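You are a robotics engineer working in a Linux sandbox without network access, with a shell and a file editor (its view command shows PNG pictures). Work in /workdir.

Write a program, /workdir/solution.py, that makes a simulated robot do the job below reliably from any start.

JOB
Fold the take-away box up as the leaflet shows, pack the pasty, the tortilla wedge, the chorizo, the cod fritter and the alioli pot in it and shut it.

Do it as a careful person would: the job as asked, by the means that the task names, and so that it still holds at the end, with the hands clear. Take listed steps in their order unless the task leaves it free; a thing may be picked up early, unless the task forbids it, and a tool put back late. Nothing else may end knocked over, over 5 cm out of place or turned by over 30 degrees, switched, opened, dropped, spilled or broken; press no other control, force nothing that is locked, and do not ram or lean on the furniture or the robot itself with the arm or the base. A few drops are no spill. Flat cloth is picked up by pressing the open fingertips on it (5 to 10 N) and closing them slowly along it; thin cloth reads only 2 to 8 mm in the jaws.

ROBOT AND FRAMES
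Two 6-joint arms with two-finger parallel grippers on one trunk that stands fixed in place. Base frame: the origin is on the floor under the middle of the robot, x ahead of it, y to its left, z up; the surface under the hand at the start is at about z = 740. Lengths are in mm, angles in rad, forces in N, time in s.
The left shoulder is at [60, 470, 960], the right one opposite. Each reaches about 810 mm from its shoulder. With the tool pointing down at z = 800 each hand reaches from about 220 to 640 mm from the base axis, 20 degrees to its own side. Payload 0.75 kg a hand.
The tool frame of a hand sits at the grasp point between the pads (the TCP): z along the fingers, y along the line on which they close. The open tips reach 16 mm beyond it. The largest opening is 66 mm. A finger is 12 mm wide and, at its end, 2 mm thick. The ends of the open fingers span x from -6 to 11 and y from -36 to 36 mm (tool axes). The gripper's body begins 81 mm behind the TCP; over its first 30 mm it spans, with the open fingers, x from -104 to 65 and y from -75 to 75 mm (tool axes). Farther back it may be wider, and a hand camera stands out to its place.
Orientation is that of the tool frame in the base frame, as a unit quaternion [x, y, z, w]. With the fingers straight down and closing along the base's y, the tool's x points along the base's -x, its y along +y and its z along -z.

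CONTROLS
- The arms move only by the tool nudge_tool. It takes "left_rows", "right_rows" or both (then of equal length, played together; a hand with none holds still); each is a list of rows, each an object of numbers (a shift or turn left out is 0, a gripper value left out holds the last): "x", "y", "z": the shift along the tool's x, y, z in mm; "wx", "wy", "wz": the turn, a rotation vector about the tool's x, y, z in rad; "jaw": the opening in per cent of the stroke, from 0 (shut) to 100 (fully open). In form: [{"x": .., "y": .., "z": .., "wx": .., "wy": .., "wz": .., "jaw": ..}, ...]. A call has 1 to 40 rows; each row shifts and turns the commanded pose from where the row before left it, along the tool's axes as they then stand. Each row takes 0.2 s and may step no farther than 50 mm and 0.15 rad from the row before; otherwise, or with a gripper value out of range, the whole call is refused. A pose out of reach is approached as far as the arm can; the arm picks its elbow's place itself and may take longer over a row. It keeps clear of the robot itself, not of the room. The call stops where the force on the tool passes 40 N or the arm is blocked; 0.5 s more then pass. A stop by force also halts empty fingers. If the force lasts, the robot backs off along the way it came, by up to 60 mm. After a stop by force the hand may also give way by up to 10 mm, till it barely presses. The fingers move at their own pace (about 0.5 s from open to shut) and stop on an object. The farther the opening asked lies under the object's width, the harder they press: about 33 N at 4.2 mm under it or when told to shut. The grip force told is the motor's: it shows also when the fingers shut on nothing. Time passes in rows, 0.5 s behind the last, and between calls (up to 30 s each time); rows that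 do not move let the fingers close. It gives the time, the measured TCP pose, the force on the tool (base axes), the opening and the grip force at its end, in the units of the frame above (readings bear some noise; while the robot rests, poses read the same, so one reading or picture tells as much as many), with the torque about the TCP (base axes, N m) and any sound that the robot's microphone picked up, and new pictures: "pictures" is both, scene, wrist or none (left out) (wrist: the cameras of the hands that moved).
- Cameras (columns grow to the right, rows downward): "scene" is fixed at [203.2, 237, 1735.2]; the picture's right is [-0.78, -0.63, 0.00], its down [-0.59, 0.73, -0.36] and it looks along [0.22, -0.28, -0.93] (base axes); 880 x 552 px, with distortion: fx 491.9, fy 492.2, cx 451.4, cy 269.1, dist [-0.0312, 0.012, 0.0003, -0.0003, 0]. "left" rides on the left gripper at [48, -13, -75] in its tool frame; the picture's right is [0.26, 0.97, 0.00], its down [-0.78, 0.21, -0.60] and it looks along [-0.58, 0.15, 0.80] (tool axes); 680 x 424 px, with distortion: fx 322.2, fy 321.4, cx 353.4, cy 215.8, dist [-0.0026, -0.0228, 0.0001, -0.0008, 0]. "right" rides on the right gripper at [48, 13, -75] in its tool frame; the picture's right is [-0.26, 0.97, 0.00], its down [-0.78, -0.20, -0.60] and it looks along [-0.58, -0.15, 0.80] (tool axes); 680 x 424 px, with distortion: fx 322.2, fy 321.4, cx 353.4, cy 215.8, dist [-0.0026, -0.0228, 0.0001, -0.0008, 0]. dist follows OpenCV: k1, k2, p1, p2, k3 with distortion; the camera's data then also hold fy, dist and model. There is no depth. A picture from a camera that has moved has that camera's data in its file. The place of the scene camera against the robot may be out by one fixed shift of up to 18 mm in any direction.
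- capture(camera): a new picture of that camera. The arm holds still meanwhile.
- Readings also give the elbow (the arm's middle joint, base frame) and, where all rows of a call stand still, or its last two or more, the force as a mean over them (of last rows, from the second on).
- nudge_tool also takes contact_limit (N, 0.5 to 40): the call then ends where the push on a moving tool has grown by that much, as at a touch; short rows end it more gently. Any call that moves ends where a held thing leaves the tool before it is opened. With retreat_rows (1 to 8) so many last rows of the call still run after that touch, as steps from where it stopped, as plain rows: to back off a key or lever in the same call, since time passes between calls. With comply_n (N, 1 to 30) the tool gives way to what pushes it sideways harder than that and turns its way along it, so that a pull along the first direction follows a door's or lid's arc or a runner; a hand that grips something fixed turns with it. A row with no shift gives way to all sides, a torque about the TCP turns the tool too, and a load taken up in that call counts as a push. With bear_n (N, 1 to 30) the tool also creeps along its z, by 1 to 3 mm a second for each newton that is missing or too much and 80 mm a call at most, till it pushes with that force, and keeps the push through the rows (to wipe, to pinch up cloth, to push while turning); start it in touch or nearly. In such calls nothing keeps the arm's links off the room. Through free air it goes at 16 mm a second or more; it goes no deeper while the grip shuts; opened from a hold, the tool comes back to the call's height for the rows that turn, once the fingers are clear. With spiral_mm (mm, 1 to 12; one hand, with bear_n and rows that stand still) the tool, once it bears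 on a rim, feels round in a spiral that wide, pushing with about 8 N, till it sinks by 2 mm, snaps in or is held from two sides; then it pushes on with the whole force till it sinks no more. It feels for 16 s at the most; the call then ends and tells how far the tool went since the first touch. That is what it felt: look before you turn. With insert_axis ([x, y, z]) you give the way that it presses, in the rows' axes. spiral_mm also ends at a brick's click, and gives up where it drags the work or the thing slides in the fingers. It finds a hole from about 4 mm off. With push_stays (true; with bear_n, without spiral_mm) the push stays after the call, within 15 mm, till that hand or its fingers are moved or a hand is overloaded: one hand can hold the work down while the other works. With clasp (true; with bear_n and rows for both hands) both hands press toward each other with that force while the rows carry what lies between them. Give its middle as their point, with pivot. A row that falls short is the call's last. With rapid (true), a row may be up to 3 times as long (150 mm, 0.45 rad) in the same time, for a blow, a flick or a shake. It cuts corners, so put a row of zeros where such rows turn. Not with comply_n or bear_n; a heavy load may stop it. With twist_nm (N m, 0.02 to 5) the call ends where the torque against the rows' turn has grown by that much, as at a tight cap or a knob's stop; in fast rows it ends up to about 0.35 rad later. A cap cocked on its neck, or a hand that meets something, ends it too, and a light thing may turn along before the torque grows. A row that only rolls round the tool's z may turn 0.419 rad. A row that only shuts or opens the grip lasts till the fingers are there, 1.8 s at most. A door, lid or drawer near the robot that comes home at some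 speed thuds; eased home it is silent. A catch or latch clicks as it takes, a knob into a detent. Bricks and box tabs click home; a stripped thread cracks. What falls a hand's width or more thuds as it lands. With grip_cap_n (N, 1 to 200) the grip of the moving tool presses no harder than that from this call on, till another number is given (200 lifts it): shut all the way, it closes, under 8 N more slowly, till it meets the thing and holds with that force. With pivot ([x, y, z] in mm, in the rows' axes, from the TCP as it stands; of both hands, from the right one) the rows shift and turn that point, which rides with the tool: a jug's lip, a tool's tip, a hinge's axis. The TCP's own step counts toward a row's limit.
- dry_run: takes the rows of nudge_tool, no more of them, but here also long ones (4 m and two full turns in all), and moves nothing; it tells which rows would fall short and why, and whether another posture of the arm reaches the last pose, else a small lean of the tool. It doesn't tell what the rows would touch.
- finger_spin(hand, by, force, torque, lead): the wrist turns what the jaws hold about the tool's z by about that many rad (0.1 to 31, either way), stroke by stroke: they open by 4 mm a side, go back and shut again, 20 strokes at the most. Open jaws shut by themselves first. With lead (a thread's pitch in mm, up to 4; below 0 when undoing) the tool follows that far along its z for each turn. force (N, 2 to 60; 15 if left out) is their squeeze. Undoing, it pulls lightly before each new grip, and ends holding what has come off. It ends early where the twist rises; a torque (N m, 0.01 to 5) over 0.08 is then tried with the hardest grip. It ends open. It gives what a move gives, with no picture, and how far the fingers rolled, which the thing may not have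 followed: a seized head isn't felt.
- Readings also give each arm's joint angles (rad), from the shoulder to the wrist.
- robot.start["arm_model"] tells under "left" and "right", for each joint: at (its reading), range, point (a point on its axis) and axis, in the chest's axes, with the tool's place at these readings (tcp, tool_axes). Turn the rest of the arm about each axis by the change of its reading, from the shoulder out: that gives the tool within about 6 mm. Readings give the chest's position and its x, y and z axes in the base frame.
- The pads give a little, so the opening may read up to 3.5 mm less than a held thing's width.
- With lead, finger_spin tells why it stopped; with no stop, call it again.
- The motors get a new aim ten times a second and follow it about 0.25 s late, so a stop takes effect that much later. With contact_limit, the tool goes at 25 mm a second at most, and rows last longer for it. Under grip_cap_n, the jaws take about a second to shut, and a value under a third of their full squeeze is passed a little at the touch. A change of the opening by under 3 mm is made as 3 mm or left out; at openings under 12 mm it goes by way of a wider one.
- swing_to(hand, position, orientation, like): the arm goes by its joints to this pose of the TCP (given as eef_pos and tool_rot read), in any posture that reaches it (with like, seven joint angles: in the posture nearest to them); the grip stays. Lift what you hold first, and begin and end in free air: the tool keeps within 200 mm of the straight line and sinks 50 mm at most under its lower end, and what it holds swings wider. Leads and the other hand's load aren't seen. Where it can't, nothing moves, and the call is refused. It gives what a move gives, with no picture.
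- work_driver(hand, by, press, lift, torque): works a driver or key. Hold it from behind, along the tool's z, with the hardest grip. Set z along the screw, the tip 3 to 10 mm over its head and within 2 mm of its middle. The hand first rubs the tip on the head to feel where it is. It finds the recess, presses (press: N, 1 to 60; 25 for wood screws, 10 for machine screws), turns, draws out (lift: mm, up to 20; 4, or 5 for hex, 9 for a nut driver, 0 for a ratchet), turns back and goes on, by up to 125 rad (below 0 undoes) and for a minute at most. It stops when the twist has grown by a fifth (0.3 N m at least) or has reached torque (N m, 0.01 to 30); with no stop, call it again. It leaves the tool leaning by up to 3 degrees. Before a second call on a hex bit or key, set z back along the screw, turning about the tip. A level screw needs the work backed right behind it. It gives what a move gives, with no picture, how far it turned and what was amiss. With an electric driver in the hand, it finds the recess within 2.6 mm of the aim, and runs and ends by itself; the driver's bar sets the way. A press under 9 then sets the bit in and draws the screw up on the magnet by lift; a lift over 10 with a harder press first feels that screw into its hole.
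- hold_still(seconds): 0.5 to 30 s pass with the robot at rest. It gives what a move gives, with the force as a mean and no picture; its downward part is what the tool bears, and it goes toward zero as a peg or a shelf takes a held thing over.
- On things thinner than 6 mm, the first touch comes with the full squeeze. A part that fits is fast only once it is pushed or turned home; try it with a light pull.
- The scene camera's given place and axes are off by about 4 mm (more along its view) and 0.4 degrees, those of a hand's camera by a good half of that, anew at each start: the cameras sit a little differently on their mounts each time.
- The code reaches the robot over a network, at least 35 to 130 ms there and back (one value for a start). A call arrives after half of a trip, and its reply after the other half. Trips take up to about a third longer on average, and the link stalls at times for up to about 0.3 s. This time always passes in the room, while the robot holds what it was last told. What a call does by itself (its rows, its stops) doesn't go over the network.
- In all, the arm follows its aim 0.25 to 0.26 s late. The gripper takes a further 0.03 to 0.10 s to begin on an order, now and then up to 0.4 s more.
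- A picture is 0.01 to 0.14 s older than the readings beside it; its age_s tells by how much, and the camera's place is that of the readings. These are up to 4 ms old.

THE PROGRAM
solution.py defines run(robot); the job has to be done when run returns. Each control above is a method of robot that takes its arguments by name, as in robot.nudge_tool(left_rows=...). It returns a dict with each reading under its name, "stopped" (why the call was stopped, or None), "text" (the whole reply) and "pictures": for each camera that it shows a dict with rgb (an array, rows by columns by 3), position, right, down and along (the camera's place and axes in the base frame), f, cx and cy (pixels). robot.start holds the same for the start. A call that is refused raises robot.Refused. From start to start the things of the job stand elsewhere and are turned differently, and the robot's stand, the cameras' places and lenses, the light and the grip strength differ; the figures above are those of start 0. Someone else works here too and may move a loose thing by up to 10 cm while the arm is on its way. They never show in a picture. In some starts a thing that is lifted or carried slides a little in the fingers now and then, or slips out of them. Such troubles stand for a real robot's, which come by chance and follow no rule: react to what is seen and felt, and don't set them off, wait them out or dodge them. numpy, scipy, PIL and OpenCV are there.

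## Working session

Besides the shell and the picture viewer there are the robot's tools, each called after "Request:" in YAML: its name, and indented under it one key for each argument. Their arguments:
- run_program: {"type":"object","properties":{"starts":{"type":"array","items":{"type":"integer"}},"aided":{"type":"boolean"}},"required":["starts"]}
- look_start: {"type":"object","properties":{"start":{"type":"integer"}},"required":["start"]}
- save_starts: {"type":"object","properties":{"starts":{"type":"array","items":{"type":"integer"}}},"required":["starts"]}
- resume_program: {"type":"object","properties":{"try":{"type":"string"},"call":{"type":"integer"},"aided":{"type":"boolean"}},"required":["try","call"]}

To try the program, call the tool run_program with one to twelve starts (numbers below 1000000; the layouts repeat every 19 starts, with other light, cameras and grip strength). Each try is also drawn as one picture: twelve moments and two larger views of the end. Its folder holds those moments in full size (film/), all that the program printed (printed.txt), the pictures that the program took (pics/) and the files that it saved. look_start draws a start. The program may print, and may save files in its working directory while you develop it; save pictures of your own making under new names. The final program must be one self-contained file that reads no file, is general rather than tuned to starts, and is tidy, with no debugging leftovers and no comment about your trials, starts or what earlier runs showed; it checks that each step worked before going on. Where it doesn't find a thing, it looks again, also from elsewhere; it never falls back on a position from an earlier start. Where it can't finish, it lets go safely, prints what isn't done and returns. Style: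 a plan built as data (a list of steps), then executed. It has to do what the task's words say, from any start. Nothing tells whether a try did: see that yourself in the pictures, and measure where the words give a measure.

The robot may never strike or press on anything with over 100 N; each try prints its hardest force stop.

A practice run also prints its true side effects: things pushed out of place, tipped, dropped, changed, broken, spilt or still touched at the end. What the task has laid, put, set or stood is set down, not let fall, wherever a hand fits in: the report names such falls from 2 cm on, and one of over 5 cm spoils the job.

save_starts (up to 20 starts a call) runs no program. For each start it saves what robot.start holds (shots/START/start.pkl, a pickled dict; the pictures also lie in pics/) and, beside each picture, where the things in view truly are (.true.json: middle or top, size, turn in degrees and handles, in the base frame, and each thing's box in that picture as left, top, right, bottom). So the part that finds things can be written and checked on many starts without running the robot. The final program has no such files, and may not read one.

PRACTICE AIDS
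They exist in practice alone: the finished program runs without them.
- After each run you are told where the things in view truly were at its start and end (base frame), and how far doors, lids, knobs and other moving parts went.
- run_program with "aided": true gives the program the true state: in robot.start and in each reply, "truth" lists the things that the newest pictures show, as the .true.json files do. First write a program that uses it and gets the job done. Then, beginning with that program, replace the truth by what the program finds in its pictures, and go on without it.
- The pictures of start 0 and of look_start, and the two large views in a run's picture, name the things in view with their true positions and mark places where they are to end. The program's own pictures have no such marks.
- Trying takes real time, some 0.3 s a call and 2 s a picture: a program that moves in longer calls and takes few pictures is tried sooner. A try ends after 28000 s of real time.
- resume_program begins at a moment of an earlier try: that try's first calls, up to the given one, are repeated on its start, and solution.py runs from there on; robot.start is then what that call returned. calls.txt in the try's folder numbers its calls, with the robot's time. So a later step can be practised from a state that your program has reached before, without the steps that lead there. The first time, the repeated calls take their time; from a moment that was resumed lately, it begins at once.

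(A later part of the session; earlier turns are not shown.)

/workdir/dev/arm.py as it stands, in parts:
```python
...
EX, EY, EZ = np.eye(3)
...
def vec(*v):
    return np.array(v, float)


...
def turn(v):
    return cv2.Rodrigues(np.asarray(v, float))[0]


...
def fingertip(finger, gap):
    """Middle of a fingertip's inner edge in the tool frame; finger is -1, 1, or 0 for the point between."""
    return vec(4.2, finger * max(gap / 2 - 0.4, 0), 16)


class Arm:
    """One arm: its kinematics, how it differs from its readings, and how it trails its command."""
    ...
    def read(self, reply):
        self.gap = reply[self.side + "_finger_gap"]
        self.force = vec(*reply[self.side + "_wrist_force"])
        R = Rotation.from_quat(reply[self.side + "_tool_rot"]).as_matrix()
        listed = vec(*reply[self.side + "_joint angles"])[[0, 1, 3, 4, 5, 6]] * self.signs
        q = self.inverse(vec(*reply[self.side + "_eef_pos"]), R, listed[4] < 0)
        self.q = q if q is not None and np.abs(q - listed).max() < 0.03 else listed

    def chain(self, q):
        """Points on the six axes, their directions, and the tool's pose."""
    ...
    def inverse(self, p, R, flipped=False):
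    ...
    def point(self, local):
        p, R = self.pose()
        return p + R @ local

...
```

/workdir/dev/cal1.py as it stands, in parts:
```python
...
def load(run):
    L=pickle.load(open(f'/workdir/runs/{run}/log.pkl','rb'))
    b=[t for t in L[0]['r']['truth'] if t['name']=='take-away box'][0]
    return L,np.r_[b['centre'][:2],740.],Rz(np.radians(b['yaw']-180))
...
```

View /workdir/start0/pics/000_scene.png

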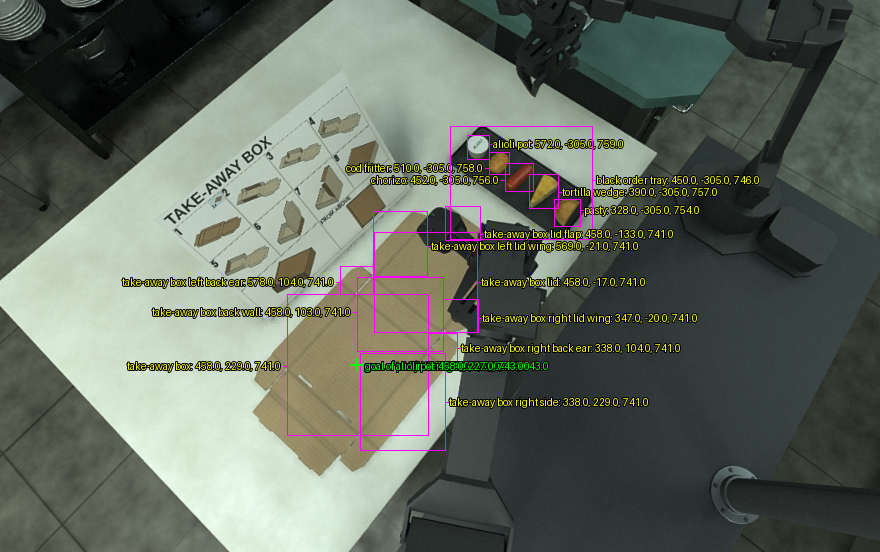

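```bash
cd /workdir; ls runs; ls runs/019_start0 runs/019_start0/film; cat runs/019_start0/printed.txt | cut -c1-170; cat dev/cal1.py dev/cal3.py dev/tips.py rect.py mont.py
```

```text
002_start1
003_start1
004_start0
004_start13
004_start16
005_start0
006_start0
007_start0
008_start0
009_start0
010_start0
011_start0
012_start0
013_start0
014_start0
015_start0
016_start0
017_start0
018_start0
019_start0
runs/019_start0:
calls.txt
ck_sides.pkl
film
film.png
log.pkl
pics
printed.txt
solution.py

runs/019_start0/film:
00_0s.png
01_15s.png
02_27s.png
03_33s.png
04_44s.png
05_57s.png
06_73s.png
07_93s.png
08_107s.png
09_114s.png
10_131s.png
11_146s.png
slid #6 box [441, 244, 742] y-179 t0  | gap 66.1 F [ 0  1 -6] gf 0
down #9 box [441, 244, 742] y-179 t0  | gap 60.5 F [-5  5 24] gf 1
pinch #10 box [443, 243, 741] y-179 t0  | gap 50.1 F [-10   8  21] gf 13
rolled #12 box [438, 244, 742] y-178 t0 sideN=5 | gap 0.3 F [-9  4  3] gf 0
let go #13 box [443, 242, 742] y-178 t0 sideN=5 | gap 60.2 F [11 -4 -5] gf 0
down #16 box [443, 242, 742] y-178 t0 sideN=5 | gap 60.5 F [-3  4 25] gf 1
pinch #17 box [444, 241, 741] y-178 t0 sideN=5 | gap 49.0 F [-10   8  21] gf 13
rolled #19 box [445, 241, 741] y-178 t0 sideN=54 | gap 44.2 F [-9  4 14] gf 16
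let go #21 box [450, 240, 742] y-178 t0 sideN=24 | gap 59.9 F [ 8 -6 -5] gf 0
pinch2 #24 box [450, 240, 742] y-178 t0 sideN=24 | gap 51.8 F [-19  12  31] gf 6
stop: stopped in row 2 (left hand): the force on the tool passed its limit at 44 N (the readings are from after the stop); the commanded pose is now the measured one
clamped depth 21.5 #25 box [449, 240, 742] y-178 t0 sideN=22 | gap 52.1 F [ 1 -1  4] gf 0
over #26 box [452, 240, 742] y-179 t0 earNb=-1 sideN=136 sideF=1 earNf=-1 | gap 2.0 F [-10   5   4] gf 33
REST #28 box [453, 242, 742] y-177 t0 earNb=-1 sideN=69 sideF=1 earNf=-1 | gap 23.8 F [ 2 -2 -7] gf 0
down #31 box [453, 242, 742] y-177 t0 earNb=-1? sideN=69 sideF=1 earNf=-1? | gap 59.6 F [-11   5   5] gf 0
pinch #32 box [448, 241, 741] y-177 t0 earNb=-1? sideN=69 earNf=-1? | gap 36.1 F [16 -7 -5] gf 0
rolled #34 box [433, 240, 742] y-175 t0 earNb=-1? sideN=69 earNf=-1? | gap 0.0 F [ 2 -1  2] gf 26
let go #35 box [431, 240, 742] y-175 t0 earNb=-1? sideN=69 earNf=-1? | gap 59.9 F [ 0  0 -6] gf 0
down #39 box [431, 240, 742] y-175 t0 earNb=-1? sideN=69 earNf=-1? | gap 59.6 F [-10   4   6] gf 0
pinch #40 box [428, 239, 742] y-175 t0 earNb=-1? sideN=68 earNf=-1? | gap 40.9 F [ 7 -2 -4] gf 0
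rolled #42 box [413, 237, 742] y-173 t0 earNb=-1? sideN=68 earNf=-1? | gap 0.0 F [ 2 -1  2] gf 26
let go #43 box [407, 235, 742] y-173 t0 earNb=-1? sideN=68 earNf=-1? | gap 60.5 F [-2  1 -5] gf 0
down #47 box [407, 235, 742] y-173 t0 earNb=-1? sideN=68 earNf=-1? | gap 59.6 F [-5  2  8] gf 0
pinch #48 box [404, 234, 742] y-173 t0 earNb=-1? sideN=68 earNf=-1? | gap 36.7 F [13 -6 -4] gf 1
rolled #50 box [389, 232, 742] y-171 t0 earNb=-1? sideN=68 earNf=-1? | gap 0.0 F [ 2 -1  3] gf 18
let go #51 box [385, 230, 742] y-171 t0 earNb=-1? sideN=68 earNf=-1? | gap 59.6 F [-2  1 -5] gf 0
pinch2 #54 box [372, 226, 742] y-170 t0 earNb=-1? sideN=68 earNf=-1? | gap 26.3 F [12 -5 -5] gf 0
clamped depth 21.5 #55 box [367, 225, 742] y-169 t0 earNb=-1? sideN=68 earNf=-1? | gap 0.0 F [12 -6 -4] gf 25
over #56 box [367, 225, 742] y-169 t0 earNb=-1 sideN=68 earNf=-1? | gap 0.0 F [ 2 -1  3] gf 26
REST #58 box [367, 225, 742] y-169 t0 earNb=-1? sideN=68 earNf=-1? | gap 24.1 F [ 0  0 -4] gf 0
CHECKPOINT sides 58
down #61 box [367, 225, 742] y-169 t0 earNb=-1 sideN=68 earNf=-1? | gap 52.1 F [-8 19  8] gf 0
pinch #62 box [372, 227, 742] y-167 t0 earNb=-1 sideN=68 earNf=-1? | gap 28.8 F [-1  0  3] gf 0
Traceback (most recent call last):
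  File "solution.py", line 482, in run
    c=panel_up(rig,L,'near wing',40,1,142,82)
  File "solution.py", line 466, in panel_up
    if prise(rig,arm,Crease(truebox(),name,inner),width): break
       ~~~~~^^^^^^^^^^^^^^^^^^^^^^^^^^^^^^^^^^^^^^^^^^^^
  File "solution.py", line 370, in prise
    rig.line(arm, [pose(-4, 22, held, 0), pose(-2, 46, held - 1, 0)], step=10); say('rolled')
    ~~~~~~~~^^^^^^^^^^^^^^^^^^^^^^^^^^^^^^^^^^^^^^^^^^^^^^^^^^^^^^^^^^^^^^^^^^
  File "solution.py", line 242, in line
    raise Trouble(f"the {arm.side} hand can't reach {np.round(target)}")
<run_path>.Trouble: the left hand can't reach [327. -42. 736.]
import sys; sys.path.insert(0,'/workdir')
from kin import *
import cv2
from rect import proj, plane_view
from scipy.optimize import least_squares
from scipy.ndimage import map_coordinates
HALF=[(0,203),(37,203),(38,206),(70,206),(71,203),(91,203),(93,150),(97,149.5),(97,102),(99,102),(99,158),(133,158),(143,138),(143,100),(144.5,100),(144.5,-100),(143,-100),(143,-134),(133,-154),(99,-154),(99,-102),(96.5,-102),(96.5,-149.5),(92,-154),(105,-160.5),(116,-171),(132,-198),(132,-321),(94,-336),(94,-342.5),(89,-342.5),(76,-382.5),(0,-382.5)]
def outline(half=HALF,step=6):
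    P=[];N=[];I=[]
    for sx in (1,-1):
        for k,(a,b) in enumerate(zip(half[:-1],half[1:])):
            a=np.array(a,float);b=np.array(b,float);L=np.linalg.norm(b-a)
            if L<15 or (abs(a[0]-98)<2.1 and abs(b[0]-98)<2.1): continue
            d=(b-a)/L; n=np.array([-d[1],d[0]])
            for t in np.arange(3,L-2,step):
                p=a+d*t; P.append([p[0]*sx,p[1],0]); N.append([n[0]*sx,n[1],0]); I.append(k)
    return np.array(P),np.array(N),np.array(I)
def camof(p):
    R=np.stack([p['right'],p['down'],p['along']],1); u,s,v=np.linalg.svd(R); return np.array(p['position'],float),u@v
def withpose(p,c,R):
    q=dict(p); q.update(position=c,right=R[:,0],down=R[:,1],along=R[:,2]); return q
def fit(p,Bc,BR,half=HALF,T=3.0):
    P0,N0,I=outline(half); P=P0@BR.T+Bc; N=N0@BR.T
    c,R=camof(p); img=p['rgb'].astype(np.float32); H,W=img.shape[:2]
    blue=cv2.GaussianBlur(img[...,2],(0,0),0.7); sm=cv2.GaussianBlur(img,(0,0),1.2); chroma=(sm[...,0]-sm[...,2])/(sm.sum(2)+1); lum=sm.mean(2)
    top=np.percentile(lum,95)
    for rng,sc in ((45,10),(30,6),(15,3),(8,1.5),(4,0.7),(3,0.4)):
        q=withpose(p,c,R); face=((c-P)*N).sum(1)>0; Q=P+EZ*np.where(face,0,T)[:,None]
        uv=proj(q,Q); tg=proj(q,Q+np.cross(EZ,N))-uv; n=np.stack([tg[:,1],-tg[:,0]],1); n/=np.linalg.norm(n,axis=1)[:,None]; n*=np.sign(((proj(q,Q+N)-uv)*n).sum(1))[:,None]
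        d=(Q-c)@R; ok=(d[:,2]>20)&(np.hypot(d[:,0],d[:,1])<1.4*d[:,2])
        s=np.arange(-rng,rng+.01,0.5); S=uv[:,None]+n[:,None]*s[None,:,None]
        def at(im,o): X=S+n[:,None]*o; return map_coordinates(im,[X[...,1],X[...,0]],order=1,cval=np.nan)
        g=at(blue,.7)-at(blue,-.7); good=(at(chroma,-5)-at(chroma,4)>0.06)&(at(lum,-5)>0.3*top)&(at(lum,4)>0.45*top)
        g=np.where(good&np.isfinite(g),g,0); gg=g*(1-0.5*np.abs(s)/rng); k=np.clip(gg.argmax(1),1,len(s)-2); r=np.arange(len(k))
        a,b,e=g[r,k-1],g[r,k],g[r,k+1]; ok&=(b>0.06*top)&(a>0)&(e>0)
        off=s[k]+0.5*np.clip(0.5*(a-e)/np.minimum(a-2*b+e,-1e-6),-1,1); tgt=uv+n*off[:,None]
        if ok.sum()<25: return None
        f=lambda x:np.r_[((proj(withpose(p,c+x[:3],rot(x[3:]/200)@R),Q[ok])-tgt[ok])*n[ok]).sum(1)]
        o=least_squares(lambda x:np.r_[f(x),x*0.02*sc],np.zeros(6),loss='cauchy',f_scale=sc); x=o.x; res=f(x); c=c+x[:3]; R=rot(x[3:]/200)@R
    scale=np.abs(((proj(q,Q+N)-uv)*n).sum(1))
    J=o.jac[:-6]; cov=np.linalg.inv(J.T@J+1e-9*np.eye(6))
    return dict(c=c,R=R,res=res,mm=-res/scale[ok],seg=I[ok],face=face[ok],n=ok.sum(),cov=cov,Q=Q[ok],tgt=tgt[ok],nn=n[ok],P0=P0[ok],N0=N0[ok])
def load(run):
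    L=pickle.load(open(f'/workdir/runs/{run}/log.pkl','rb'))
    b=[t for t in L[0]['r']['truth'] if t['name']=='take-away box'][0]
    return L,np.r_[b['centre'][:2],740.],Rz(np.radians(b['yaw']-180))
if __name__=='__main__':
    out={}; segs={}; acc=0;wt=0
    for run in ['004_start0','004_start13','004_start16']:
        L,Bc,BR=load(run); out[run]=[]
        for e in L:
            if not e['tag'].startswith('cal'): continue
            h=e['tag'][4:]; p=e['r']['pictures'][h]; F=fit(p,Bc,BR)
            if F is None: continue
            c,R=camof(p); F.update(h=h,q=qread(h,e['r']),c0=c,R0=R,e={k:v for k,v in e['r'].items() if k!='pictures'},cmd=e['cmd'][h]); out[run].append(F)
            if run=='004_start0': print(h,F['n'],np.median(abs(F['res'])).round(2),(F['c']-c).round(1),np.degrees(rotvec(F['R']@R.T)).round(1),np.sqrt(np.diag(F['cov']))[:3].round(1))
            if np.median(abs(F['res']))<0.6 and F['n']>80:
                for k,v,f in zip(F['seg'],F['mm'],F['face']): segs.setdefault((k,f),[]).append(v)
                q=withpose(p,F['c'],F['R']); X,Y=BR[:,0],BR[:,1]
                im=plane_view(q,Bc+3*EZ+160*X+220*Y,-Y,-X,620,320,2.5).astype(float); w=(im.mean(2)>60)*1.0; w=cv2.erode(w,np.ones((3,3)))
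                u,v=np.meshgrid(np.arange(1550)/2.5,np.arange(800)/2.5); d=Bc+160*X+220*Y-u[...,None]*Y-v[...,None]*X-F['c']; dd=np.linalg.norm(d,axis=2)
                w*=((d@F['R'][:,2])>0.6*dd)*(200/dd)**4*(abs(d[...,2])/dd)**4
                acc=acc+im*w[...,None]; wt=wt+w
    for k in sorted({k for k,f in segs}): print(HALF[k],HALF[k+1],[(round(float(np.median(segs[(k,f)])),2),len(segs[(k,f)])) for f in (False,True) if (k,f) in segs])
    pickle.dump(out,open('cal1.pkl','wb'))
    im=(acc/(wt[...,None]+1e-9)).astype(np.uint8).copy()
    for sx in (1,-1): cv2.polylines(im,[np.array([[(220-y)*2.5*16,(160-sx*x)*2.5*16] for x,y in HALF],np.int32)],False,(255,0,0),1,cv2.LINE_AA,4) if sx==1 else 0
    cv2.imwrite('../view/a.png',im[...,::-1])
from cal1 import *
np.set_printoptions(precision=3,suppress=True,linewidth=170)
out=pickle.load(open('cal1.pkl','rb'))
src=open('tips.py').read(); exec(src[src.index('def pts'):src.index('D=[]')])
g=np.array([-0.586,8.9,0.354,0.21,0.401,2.943,0.096,-0.405]); res={}
M={'left':(np.array([47.649,-12.625,-74.239]),rot([-0.544,-0.418,1.264])),'right':(np.array([47.884,12.543,-75.002]),rot([-0.448,-0.582,1.76]))}
for run in out:
  L,Bc,BR=load(run); st=int(run.split('start')[1]); res[st]={}
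  for h in SH:
    Fs=[F for F in out[run] if F['h']==h and np.median(abs(F['res']))<0.6]
    ps=[e['r']['pictures'][h] for e in L if e['tag']=='cal '+h]; p=ps[0]; mc,mR=M[h]
    lum=cv2.GaussianBlur(np.median([a['rgb'].mean(2) for a in ps],0).astype(np.float32),(0,0),.7)
    cam=lambda x:withpose(p,mc+x[:3],rot(x[3:])@mR); x=np.zeros(6); P,T,O=pts(g,66); sig=np.array([2.5,2.5,2.5,.003,.003,.003])
    for rng in (16,8,3):
        q=cam(x); uv=proj(q,P); tg=proj(q,P+T*.1)-uv; n=np.c_[tg[:,1],-tg[:,0]]; n/=np.linalg.norm(n,axis=1)[:,None]; n*=np.sign(((uv-proj(q,O))*n).sum(1))[:,None]
        s=np.arange(-rng,rng+.01,.25); S=uv[:,None]+n[:,None]*s[None,:,None]
        at=lambda o:map_coordinates(lum,[(S+n[:,None]*o)[...,1],(S+n[:,None]*o)[...,0]],order=1)
        G=(at(.7)-at(-.7))*(at(-3)<55); ok=G.max(1)>12; tgt=uv+n*s[G.argmax(1)][:,None]
        tip=lambda x:(((proj(cam(x),P)-tgt)*n).sum(1))[ok]
        x=least_squares(lambda x:np.r_[tip(x),x/sig*.3],x,loss='soft_l1',f_scale=.5,x_scale=sig).x
    for F in Fs: F['qq']=ik(h,*pread(h,F['e']))
    def r(e):
        o=[]
        for F in Fs:
            Pp,R=fk(h,F['qq']+e[:6]); c=Pp+e[6:9]+R@(mc+e[9:12]); o.append(((proj(withpose(p,c,R@rot(e[12:])@mR),F['Q'][::4])-F['tgt'][::4])*F['nn'][::4]).sum(1)*.3)
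        return np.r_[np.concatenate(o),tip(e[9:])*2,e/SG]
    SG=np.r_[[.02,.01,.01,.04,.04,.04],[6,6,6],sig]
    e=least_squares(r,np.r_[np.zeros(9),x],x_scale=SG,loss='soft_l1').x; res[st][h]=e
    print(st,h,x,'\n',e,np.std(r(e)[:-100])/.3,np.std(tip(e[9:])))
pickle.dump(res,open('errs.pkl','wb'))
from cal1 import *
np.set_printoptions(precision=3,suppress=True,linewidth=170)
def pts(g,gap):
    xa,xb,ka,kb,ky,t,kp,y0=g; P=[];T=[];O=[]
    for s in (-1,1):
        y=gap/2+y0
        for L in np.arange(2,34,2.): P.append([xa-ka*L,s*(y+kp*L),16-L]); T.append([-ka,s*kp,-1])
        for f in np.linspace(.15,.85,8): P.append([xa+(xb-xa)*f,s*y,16]); T.append([1,0,0])
        for L in np.arange(2,34,2.): P.append([xb+kb*L,s*(y+t+ky*L),16-L]); T.append([kb,s*ky,-1])
        O+=[[3.5,s*y,0]]*40
    return np.array(P),np.array(T),np.array(O)
D=[]
for s in range(19):
    d=pickle.load(open(f'../shots/{s}/start.pkl','rb'))
    for h in SH:
        p=d['pictures'][h]; P,R=pread(h,d); c,C=camof(p); D.append(dict(h=h,p=p,mc=R.T@(c-P),mR=R.T@C,x=np.zeros(6),gap=d[h+'_finger_gap']))
for h in SH:
    mc=np.mean([d['mc'] for d in D if d['h']==h],0); mR=Rot.from_matrix([d['mR'] for d in D if d['h']==h]).mean().as_matrix(); print(h,mc,np.std([d['mc'] for d in D if d['h']==h],0),rotvec(mR),[d['gap'] for d in D if d['h']==h][:6])
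    for d in D:
        if d['h']==h: d['mc'],d['mR']=mc,mR
g=np.array([-1,9,0.2,0.25,0.3,.5,0.05,0]); sig=np.array([1.5,1.5,1.5,.004,.004,.004])
cam=lambda d,x:withpose(d['p'],d['mc']+x[:3],rot(x[3:])@d['mR'])
for rng,sc in ((16,3),(10,2),(6,1),(3,.5),(3,.3)):
    for d in D:
        P,T,O=pts(g,66); q=cam(d,d['x']); uv=proj(q,P); tg=proj(q,P+T*.1)-uv; n=np.c_[tg[:,1],-tg[:,0]]; n/=np.linalg.norm(n,axis=1)[:,None]; n*=np.sign(((uv-proj(q,O))*n).sum(1))[:,None]
        lum=cv2.GaussianBlur(d['p']['rgb'].astype(np.float32).mean(2),(0,0),.7); s=np.arange(-rng,rng+.01,.25); S=uv[:,None]+n[:,None]*s[None,:,None]
        at=lambda o:map_coordinates(lum,[(S+n[:,None]*o)[...,1],(S+n[:,None]*o)[...,0]],order=1)
        G=(at(.7)-at(-.7))*(at(-3)<55); k=G.argmax(1); d['ok']=G.max(1)>12; d['tgt']=uv+n*s[k][:,None]; d['n']=n
    def r1(g,d,x): return np.r_[(((proj(cam(d,x),pts(g,66)[0])-d['tgt'])*d['n']).sum(1))[d['ok']],x/sig*0.5]
    from scipy.sparse import lil_matrix
    ns=[len(r1(g,d,d['x'])) for d in D]; Sp=lil_matrix((sum(ns),8+6*len(D))); Sp[:,:8]=1; o=0
    for i,n in enumerate(ns): Sp[o:o+n,8+6*i:14+6*i]=1; o+=n
    y=least_squares(lambda y:np.concatenate([r1(y[:8],d,y[8+6*i:14+6*i]) for i,d in enumerate(D)]),np.r_[g,np.concatenate([d['x'] for d in D])],jac_sparsity=Sp,loss='soft_l1',f_scale=sc,x_scale='jac',max_nfev=30)
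    g=y.x[:8]
    for i,d in enumerate(D): d['x']=y.x[8+6*i:14+6*i]
    print(g,np.median(abs(y.fun)))
for h in SH: X=np.array([d['x'] for d in D if d['h']==h]); print(h,X.mean(0),X.std(0))
print([D[i]['x'] for i in (0,1,26,27,32,33)])
import numpy as np, cv2, pickle, json
def proj(p,P):
    P=np.asarray(P,float); d=P-np.asarray(p['position'])
    x=d@np.asarray(p['right']); y=d@np.asarray(p['down']); z=d@np.asarray(p['along'])
    x=x/z;y=y/z;k1,k2,p1,p2,k3=p.get('dist',[0]*5); r2=x*x+y*y
    k=1+k1*r2+k2*r2*r2+k3*r2**3
    xd=x*k+2*p1*x*y+p2*(r2+2*x*x); yd=y*k+p1*(r2+2*y*y)+2*p2*x*y
    return np.stack([p['f']*xd+p['cx'],p.get('fy',p['f'])*yd+p['cy']],-1)
def plane_view(p,o,ex,ey,w,h,s):
    u,v=np.meshgrid(np.arange(int(w*s))/s,np.arange(int(h*s))/s)
    P=np.asarray(o)+u[...,None]*np.asarray(ex)+v[...,None]*np.asarray(ey)
    uv=proj(p,P).astype(np.float32)
    return cv2.remap(p['rgb'],uv[...,0],uv[...,1],cv2.INTER_CUBIC)
import sys
from PIL import Image, ImageDraw
def mont(files,out,cols=2,scale=1.0,crop=None):
    ims=[Image.open(f).convert('RGB') if isinstance(f,str) else Image.fromarray(f) for f in files]
    if crop: ims=[i.crop(crop) for i in ims]
    ims=[i.resize((int(i.width*scale),int(i.height*scale)),Image.LANCZOS) for i in ims]
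    w=max(i.width for i in ims); h=max(i.height for i in ims)
    W=Image.new('RGB',(w*cols,h*((len(ims)+cols-1)//cols)))
    for k,i in enumerate(ims):
        ImageDraw.Draw(i).text((3,3),files[k].split('/')[-1][:-4] if isinstance(files[k],str) else str(k),fill=(255,255,0))
        W.paste(i,((k%cols)*w,(k//cols)*h))
    W.save(out)
if __name__=='__main__':
    mont(sys.argv[3:],'/workdir/view/a.png',int(sys.argv[1]),float(sys.argv[2]))
```

```bash
cd /workdir/dev; cat > /tmp/a.py <<'EOF'
exec(open('arm.py').read())
import pickle
np.set_printoptions(precision=1,suppress=True,linewidth=200)
L=pickle.load(open('../runs/019_start0/log.pkl','rb')); st=pickle.load(open('../shots/0/start.pkl','rb'))
a=Arm('left',st); a.errors=pickle.load(open('errs.pkl','rb'))[0]['left']; print(a.errors*np.r_[[1000]*6,[1]*6,[1000]*3])
for i in [3,4,5,8,9,15,16,29,30,31,32,37,38,39]:
    n,k,r=L[i]; a.read(r); g=a.gap
    print(i+1,a.point(fingertip(1,g)),a.point(fingertip(-1,g)),r['left_eef_pos'],a.force,g, len(k.get('left_rows',[])))
EOF
python3 /tmp/a.py; cat e_cal.py
```

```text
[  6.   -3.7  -0.5 -15.3   2.9 -29.5  -1.4  -0.1  -0.3   0.7   0.7  -1.5   1.7  -6.6  -1.5]
4 [491.2 230.7 743.9] [426.8 230.8 743.7] [459.8, 226.4, 758.3] [-4.1  2.1 14. ] 65.2 4
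5 [451.3 258.  744.8] [386.3 258.1 743.9] [419.4, 253.8, 759.1] [ 8.9 -5.  -2.7] 65.8 6
6 [449.4 261.2 816.3] [384.1 261.4 816.1] [418.0, 257.1, 830.9] [-0.2  0.7 -6.4] 66.1 6
9 [346.8 242.9 743.7] [287.2 242.2 740.4] [317.0, 238.1, 757.1] [-4.6  4.9 24.4] 60.5 4
10 [348.  241.4 743.3] [298.8 240.5 740.4] [323.4, 236.5, 756.9] [-10.4   7.5  20.9] 50.1 6
16 [349.8 238.5 743.5] [290.2 236.4 740.1] [320.1, 233.0, 756.8] [-3.4  4.  25.4] 60.5 5
17 [348.9 237.  743.2] [300.8 235.4 740.3] [324.9, 231.8, 756.8] [-9.9  7.7 20.9] 49.0 6
30 [608.5 250.1 752.3] [549.5 246.6 755. ] [580.9, 244.1, 767.7] [ 2.4 -1.4  3.3] 59.9 5
31 [607.9 250.4 742. ] [549.3 246.8 744.8] [580.5, 244.3, 757.4] [-10.7   4.9   5.4] 59.6 5
32 [591.7 246.8 743.8] [556.5 244.6 745.3] [575.9, 241.5, 758.6] [16.4 -6.6 -5.4] 36.1 6
33 [567.8 246.  744.7] [566.6 245.9 744.7] [568.3, 241.6, 758.9] [14.3 -7.2 -5.2] 2.0 2
38 [585.4 252.5 752.7] [526.6 247.  755. ] [557.9, 245.6, 768.0] [ 2.6 -1.7  2.9] 59.9 5
39 [584.5 253.  741.6] [526.  247.6 744.4] [557.3, 246.1, 757.1] [-9.8  4.3  6.3] 59.6 4
40 [571.3 250.9 742.7] [531.4 247.  744.2] [553.2, 244.8, 757.6] [ 6.8 -2.4 -4.2] 40.9 6
def run(robot):
    m=Mover(robot); D=np.radians
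    b=[t for t in robot.start['truth'] if t['name']=='take-away box'][0]; c=np.array(b['centre']); 
    rng=np.random.default_rng(int(c[0]+c[1]))
    try:
      for h,n in (('left',26),('right',12)):
        m.swing(h,*m.cmd[h])
        k=0
        while k<n:
            tgt=c+[rng.uniform(-100,60),rng.uniform(-250,150) if h=='left' else rng.uniform(-380,-200),0]
            R=tool(rng.uniform(-3.14,3.14),D(rng.uniform(0,50)),D(90)+rng.uniform(-2.2,2.2))
            look=R@unit([-0.3,0.1*(1 if h=='left' else -1),0.95]); dist=rng.uniform(90,200)
            if look[2]>-0.6: continue
            p=tgt-look*dist/-look[2]; q=ik(h,p,R)
            if margin(q)<0.15 or q[2]<0.5 or abs(q[4])<0.35 or abs(q[3])>1.8: continue
            pts=[p+R@np.array(a) for a in ([-110,0,-80],[-110,0,-150],[0,75,-80],[0,-75,-80],[0,0,16])]
            if max(a[0]-0.5*(a[2]-740) for a in pts)>c[0]+110 or min(a[0] for a in pts)<230: continue
            ok=True; p0,R0=m.cmd[h]; qp=ik(h,p0,R0)
            for t in np.linspace(0,1,30):
                qq=ik(h,p0+(p-p0)*t,R0@rot(rotvec(R0.T@R)*t))
                if margin(qq)<0.1 or abs(qq-qp).max()>0.3: ok=False;break
                qp=qq
            if not ok: continue
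            m.go(h,[(p,R,66)],step=35,turn=0.14,pictures='wrist',tag=f'cal {h}'); k+=1
        if h=='left': m.go(h,[([330,420,1000],tool(0,0,D(90)))],pictures='both')
    finally: m.save()
```

View /workdir/runs/019_start0/film.png

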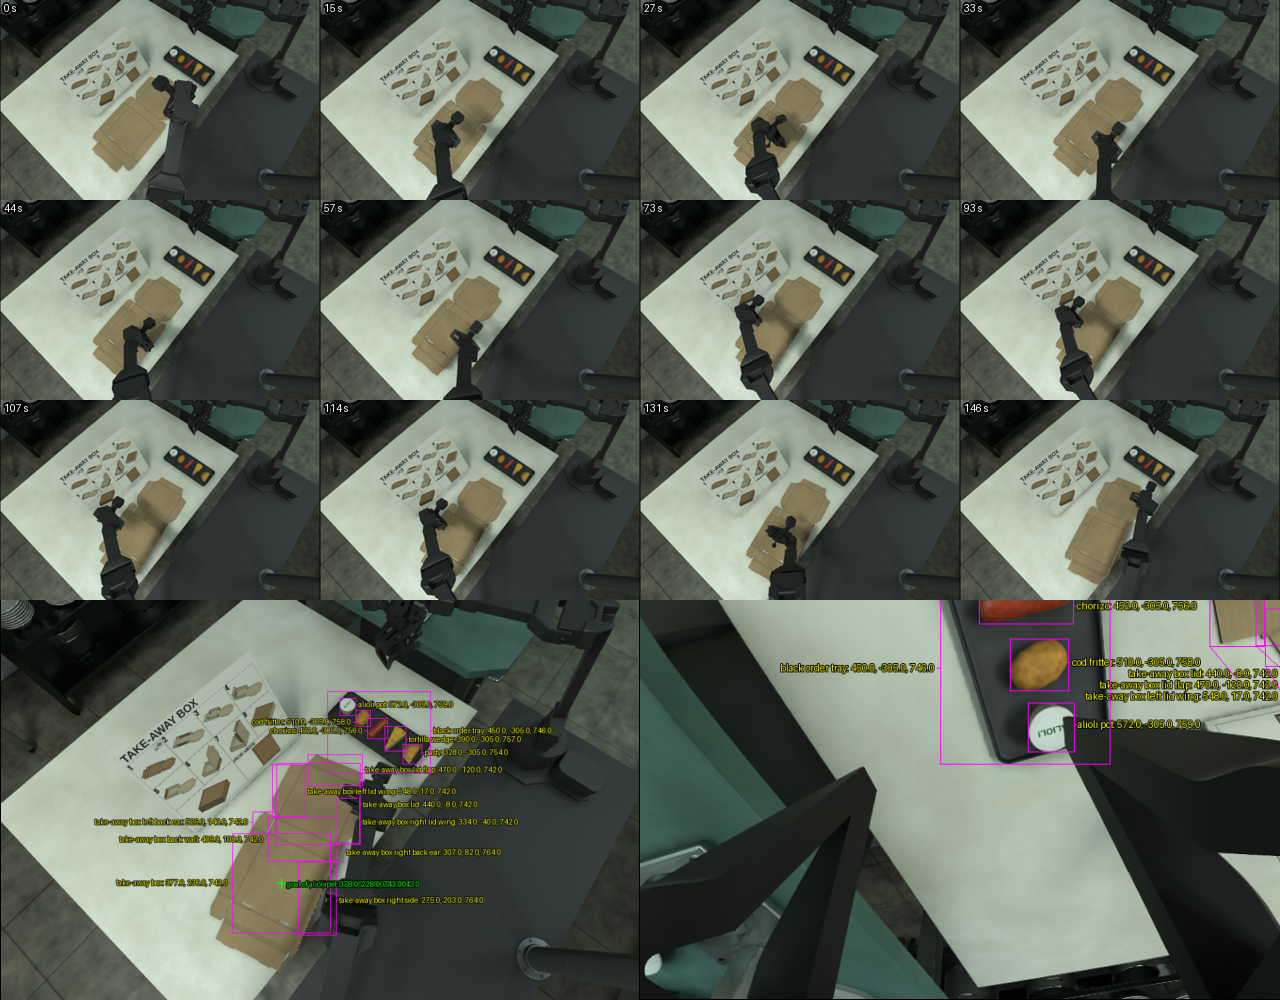

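```bash
cd /workdir/dev; cat > /tmp/a.py <<'EOF'
exec(open('arm.py').read())
import pickle,glob
np.set_printoptions(precision=3,suppress=True,linewidth=200)
st=pickle.load(open('../shots/0/start.pkl','rb'))
a=Arm('left',st); D=[]
for f in sorted(glob.glob('../runs/01*/log.pkl')):
    L=pickle.load(open(f,'rb')); cmd=None
    if not L or not isinstance(L[0],tuple): continue
    for n,k,r in L:
        if 'left_eef_pos' not in r: continue
        a.read(r)
        if n=='swing_to' and k['hand']=='left': cmd=(vec(*k['position']),Rotation.from_quat(k['orientation']).as_matrix())
        if n=='nudge_tool' and cmd and 'left_rows' in k:
            p,R=cmd
            for w in k['left_rows']: p=p+R@vec(*[w.get(c,0) for c in 'xyz']); R=R@turn([w.get(c,0) for c in ('wx','wy','wz')])
            cmd=(p,R)
        if r['stopped']: cmd=None
        if cmd is None: continue
        qc=a.inverse(*cmd); P,Dr,p,R=a.chain(a.q)
        if qc is None: continue
        F=a.force; M=vec(*r['left_moment'])
        tau=np.array([Dr[j]@(np.cross((p-P[j])/1000,F)+M) for j in range(6)])
        elbow,wrist=P[2],P[3]
        masses = [(0.79, 0.3 * a.shoulder + 0.7 * elbow), (0.73, 0.37 * elbow + 0.63 * wrist),(0.72, wrist + 91 * R[:, 2] - 12 * R[:, 0])]
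        g=[sum(m*np.cross(c-P[j],-EZ)@Dr[j] for m,c in masses[max(0,min(j-1,2)):])*9.81e-3 for j in range(6)]
        D.append((a.q-qc,tau,g))
E,T,Gv=map(np.array,zip(*D)); print(len(D))
for j in range(6):
    A=np.c_[T[:,j],Gv[:,j],np.ones(len(T))]; x=np.linalg.lstsq(A,E[:,j]*1000,rcond=None)[0]
    print(j,x,'res',np.std(A@x-E[:,j]*1000).round(2),'err sd',np.std(E[:,j]*1000).round(1),'tau',T[:,j].min().round(2),T[:,j].max().round(2),'g',Gv[:,j].min().round(2),Gv[:,j].max().round(2))
EOF
python3 /tmp/a.py; cat servo.py servo2.py e_servo.py
```

```text
204
0 [7.058 0.    0.202] res 3.26 err sd 4.3 tau -1.56 1.23 g 0.0 0.0
1 [ 5.391 -0.196 19.293] res 7.45 err sd 17.2 tau -10.21 2.57 g 5.1 8.35
2 [ 3.018  3.863 -3.184] res 3.62 err sd 6.6 tau -4.04 5.18 g 1.95 3.45
3 [13.909  3.021  0.718] res 3.83 err sd 4.8 tau -0.8 0.5 g -0.07 0.24
4 [2.167 5.311 1.997] res 6.23 err sd 7.2 tau -2.61 5.71 g -0.41 0.13
5 [71.827 -1.563 -2.137] res 6.93 err sd 8.2 tau -0.19 0.27 g -0.06 0.02
from cal1 import *
np.set_printoptions(precision=2,suppress=True,linewidth=170)
def gtau(h,q):
    p,R,P,A=fk(h,q,True); e,w=P[2],P[3]
    ms=[(0.79,(SH[h]*0.3+e*0.7),1),(0.32,e+(w-e)*0.35,2),(0.41,e+(w-e)*0.85,3),(0.12,w+R[:,2]*45,4),(0.6,w+R[:,2]*100-R[:,0]*15,5)]
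    return np.array([sum(m*9.81e-3*np.cross(c-P[j],-EZ)@A[j] for m,c,k in ms if k>=j) for j in range(6)])
if __name__=='__main__':
  for run in ['004_start0','004_start13','004_start16']:
    L,Bc,BR=load(run)
    for h in SH:
        E=[];S=[];G=[]
        for i,e in enumerate(L):
            if e['tag']!='cal '+h: continue
            p0,R0=L[i-1]['cmd'][h]; p,R=e['cmd'][h]
            C=np.array([ik(h,p0+(p-p0)*t,R0@rot(rotvec(R0.T@R)*t)) for t in np.linspace(0,1,30)])
            band=np.array([5,10,12,6,7,6])*1e-3; x=C[0].copy()
            for c in C: x=np.clip(x,c-band,c+band)
            q=qread(h,e['r']); E.append((q-C[-1])*1e3); S.append((x-C[-1])/band); G.append(gtau(h,q))
        E,S,G=map(np.array,(E,S,G)); o=[]
        for j in range(6):
            A=np.c_[S[:,j],G[:,j]] if j in(1,2,3,4) else S[:,j:j+1]; k=np.linalg.lstsq(A,E[:,j],rcond=None)[0]; o.append(f'{k} {(A@k-E[:,j]).std():.1f}')
        print(run,h,' | '.join(o))
        if run=='004_start0' and h=='left':
            for j in (1,2): i=np.argsort(G[:,j]); print(G[i,j],'\n',S[i,j],'\n',E[i,j].round(0))
from cal1 import *
from servo import gtau
np.set_printoptions(precision=2,suppress=True,linewidth=200)
data=[]
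for run in ['006_start0','004_start0','004_start13','004_start16']:
    L=pickle.load(open(f'../runs/{run}/log.pkl','rb'))
    for h in SH:
        seq=[]
        for i,e in enumerate(L):
            if e['tag'] in('ramp','cal '+h) and (h=='left' or e['tag']!='ramp'):
                p0,R0=L[i-1]['cmd'][h]; p,R=e['cmd'][h]; n=2 if e['tag']=='ramp' else 40
                C=np.array([ik(h,p0+(p-p0)*t,R0@rot(rotvec(R0.T@R)*t)) for t in np.linspace(0,1,n)])
                seq.append((C,np.array([gtau(h,c) for c in C]),ik(h,*pread(h,L[i-1]['r'])),pread(h,e['r']),jac(h,C[-1]),ik(h,*pread(h,e['r']))))
        if seq: data.append((run,h,seq))
def res(x,h,seq):
    o=[]
    for C,G,q0,(P,R),J,qe in seq:
        q=q0.copy()
        for c,g in zip(C,G):
            lo=np.array([-x[0],x[1]+x[2]*g[1],x[5]+x[6]*g[2],-x[9]+x[12]*g[3],-x[10]+x[13]*g[4],-x[11]])/1e3; hi=np.array([x[0],x[3]+x[4]*g[1],x[7]+x[8]*g[2],x[9]+x[12]*g[3],x[10]+x[13]*g[4],x[11]])/1e3
            q=np.clip(q,c+lo,c+hi)
        d=J@(qe-q); o.append(np.r_[d[:3],d[3:]*200])
    return np.array(o)
x0=np.array([3.5,3.5,0,0,5,-3.5,0,0,6,3,4,3,0,0.])
for run,h,seq in data:
    o=least_squares(lambda x:np.r_[res(x,h,seq).ravel(),(x-x0)*.1],x0,diff_step=1e-3,loss='soft_l1',max_nfev=15)
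    print(run,h,'\n ',o.x,'\n  before',res(x0,h,seq).std(0),'after',res(o.x,h,seq).std(0),res(o.x,h,seq).mean(0))
    if run=='006_start0': print(res(o.x,h,seq)[:32].T.round(1))
def run(robot):
    m=Mover(robot); D=np.radians; h='left'
    try:
        for P,R in (([400,200,850],tool(0,0,D(90))),([560,330,840],tool(0.5,D(30),D(30))),([330,300,860],tool(-1.5,D(30),D(120)))):
            P=np.array(P,float); m.swing(h,P,R); q0=ik(h,P,R)
            for k in list(range(1,9))+list(range(7,-9,-1))+list(range(-7,1)):
                m.go(h,[fk(h,q0+k*0.007*np.array([1,1,-1,1,1,1]))],tag='ramp')
            for k in range(3):
                m.go(h,[fk(h,q0+t*np.array([0.3,-0.3,0.3,0.4,0.3,0.8])) for t in list(np.linspace(0,1,8))+list(np.linspace(1,0,8))+[0,0]],step=50,turn=.15,tag='loop')
            for k in range(3):
                m.go(h,[fk(h,q0+t*np.array([0.1,-0.1,0.1,0.1,0.1,0.1])) for t in list(np.linspace(0,1,8))+list(np.linspace(1,0,16))],step=50,turn=.15,tag='slow')
            m.note(robot.hold_still(seconds=3),'hold')
        P=np.array([400,520,800.]); R=tool(0,0,D(90)); m.swing(h,P+[0,0,40],R)
        m.go(h,[(P,R,0)],tag='pre')
        for z in range(775,745,-3): m.go(h,[([400,520,z],R,0)],tag='press')
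        m.go(h,[(P,R,0)],tag='pre')
        r=m.go(h,[(P-[0,0,60],R,0)],step=3,tag='touch',contact_limit=5); print(r['text'])
        for k in range(2): m.note(robot.nudge_tool(left_rows=[{'z':0}]*2),'still')
        m.go(h,[(m.cmd[h][0]+[0,0,30],m.cmd[h][1])],step=3,tag='up')
    finally: m.save()
```

```bash
cd /workdir/dev; sed -i "s#'../runs/01\*/log.pkl'#'../runs/019*/log.pkl'#" /tmp/a.py; cat >> /tmp/a.py <<'EOF'
np.set_printoptions(precision=2,suppress=True,linewidth=200)
for e,t,g in list(zip(E,T,Gv))[:24]: print((e*1000).round(0),t,g[1:3])
print(L[8][2]['text'])
EOF
python3 /tmp/a.py
```

```text
24
0 [7.615 0.    0.02 ] res 3.27 err sd 5.2 tau -1.56 1.23 g 0.0 0.0
1 [ 5.795 -0.628 22.654] res 7.71 err sd 18.4 tau -6.98 2.57 g 5.1 7.42
2 [3.019 1.635 2.075] res 2.04 err sd 7.1 tau -3.49 5.18 g 1.95 3.45
3 [14.582  2.685  1.252] res 3.47 err sd 4.5 tau -0.65 0.34 g -0.07 0.22
4 [ 2.063 14.663  4.276] res 5.06 err sd 6.8 tau -2.2 4.35 g -0.41 0.12
5 [45.221  3.809 -0.326] res 4.97 err sd 5.9 tau -0.12 0.27 g -0.06 0.01
[-1. 19.  9. -1.  0. -1.] [-0.11  0.98  0.98  0.03  0.34 -0.  ] [7.12 3.45]
[-1.  2.  5. -1.  0. -5.] [-0.5  -1.68 -1.35 -0.09 -0.17  0.03] [7.15 3.03]
[-0.  5.  2. -1.  1.  5.] [-0.38 -1.69 -1.46 -0.06 -0.3   0.04] [7.37 2.72]
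[ 1. -5.  2. -2.  8.  4.] [-0.11 -5.64 -1.42  0.15  0.91 -0.05] [7.38 2.7 ]
[-3. 23. -5. -2. -1. -1.] [ 0.18 -0.67 -3.49  0.01 -1.78 -0.05] [6.59 2.4 ]
[-0. 30. 12.  3. -1.  0.] [ 0.23  2.57  1.58  0.03 -0.05 -0.02] [6.28 2.82]
[ 3. 25. -3. -3.  5.  1.] [ 0.22  0.46 -2.25  0.09 -1.36 -0.03] [5.1  2.45]
[ 3. -4.  2.  1.  2.  4.] [-0.07 -1.57 -1.8  -0.07 -0.46 -0.05] [5.38 2.01]
[  3. -18.   5.  -0.  17.   6.] [ 0.21 -6.24 -0.25 -0.16  1.96  0.  ] [5.42 1.95]
[ -5. -12.   8.   8.  10. -11.] [-0.37 -5.17  1.74 -0.01  1.99 -0.08] [5.51 1.98]
[ -3. -18.  13.   8.   4.  -8.] [ 0.02 -5.56  1.98  0.34  2.32  0.02] [5.55 2.  ]
[ 0.  7. 12.  4. -3. -3.] [-0.98  0.82  2.97  0.19  1.62  0.01] [7.38 2.14]
[ 7. 32. -1.  2. -1.  1.] [ 1.23 -0.25 -3.38  0.02 -2.2   0.01] [7.3  2.19]
[ 4. 26. -5. -0.  7.  4.] [ 0.28  0.36 -2.68  0.09 -1.58 -0.05] [5.18 2.47]
[ 4.  6. -2.  5. -1. -4.] [ 0.03 -1.39 -1.37 -0.01 -0.29 -0.03] [5.48 2.02]
[  2. -14.  -0.   3.  19.  -2.] [ 0.25 -6.91 -1.05 -0.15  1.79  0.01] [5.52 1.98]
[ -7. -13.  10.   7.   6.  -9.] [-0.24 -5.23  1.63  0.03  2.   -0.08] [5.57 2.  ]
[ -5. -18.  15.   0.   3.  -1.] [-0.51 -5.6   2.13  0.21  2.47  0.04] [5.62 2.03]
[-7. -9. 15.  0.  2. -4.] [-0.88 -3.41  1.71 -0.17  2.95 -0.01] [7.42 2.2 ]
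[-0. 17. -0. -8.  6.  3.] [ 0.1  -1.7  -2.48 -0.37 -0.8  -0.12] [6.39 2.18]
[ 3. 32. -3.  7.  1.  2.] [ 0.29  0.09 -3.22 -0.01 -2.01  0.07] [6.31 2.18]
[ 4. 28. -3.  1.  2. -6.] [-0.01  0.38 -2.58  0.05 -1.34 -0.06] [5.45 2.03]
[  0. -19.   5.   4.  18.  -7.] [ 0.32 -6.98  0.44 -0.16  2.33  0.01] [5.46 1.99]
[-19. -18.  21. -12.  21.  17.] [-1.56 -5.99  5.18 -0.65  4.35  0.27] [5.49 1.99]
t: 20.5
left_eef_pos: [317.0, 238.1, 757.1]
left_tool_rot: [0.72, 0.694, 0.024, 0.019]
left_wrist_force: [-4.6, 4.9, 24.4]
left_moment: [0.24, 0.93, 0.02]
left_finger_gap: 60.5
left_gripper_force: 1.1
left_joint angles: [0.761, 0.422, 0.0, 2.152, -0.094, 0.531, -0.768]
left_elbow: [188.2, 348.3, 1209.1]
right_eef_pos: [477.8, -366.5, 999.9]
right_tool_rot: [-0.001, 1.0, -0.003, -0.006]
right_wrist_force: [-0.1, 0.2, -0.4]
right_moment: [-0.01, -0.01, 0.01]
right_finger_gap: 66.1
right_gripper_force: 0.0
right_joint angles: [0.243, 0.262, 0.0, 1.424, -0.002, 1.47, 0.241]
right_elbow: [190.9, -436.9, 1234.0]
left joints allow a turn about the tool's z of: [2.269, -3.84]
chest position: [-0.2, -0.1, 959.9]
chest axes: [[1.0, 0.0, 0.0003], [0.0, 1.0, 0.0001], [-0.0003, -0.0001, 1.0]]
```

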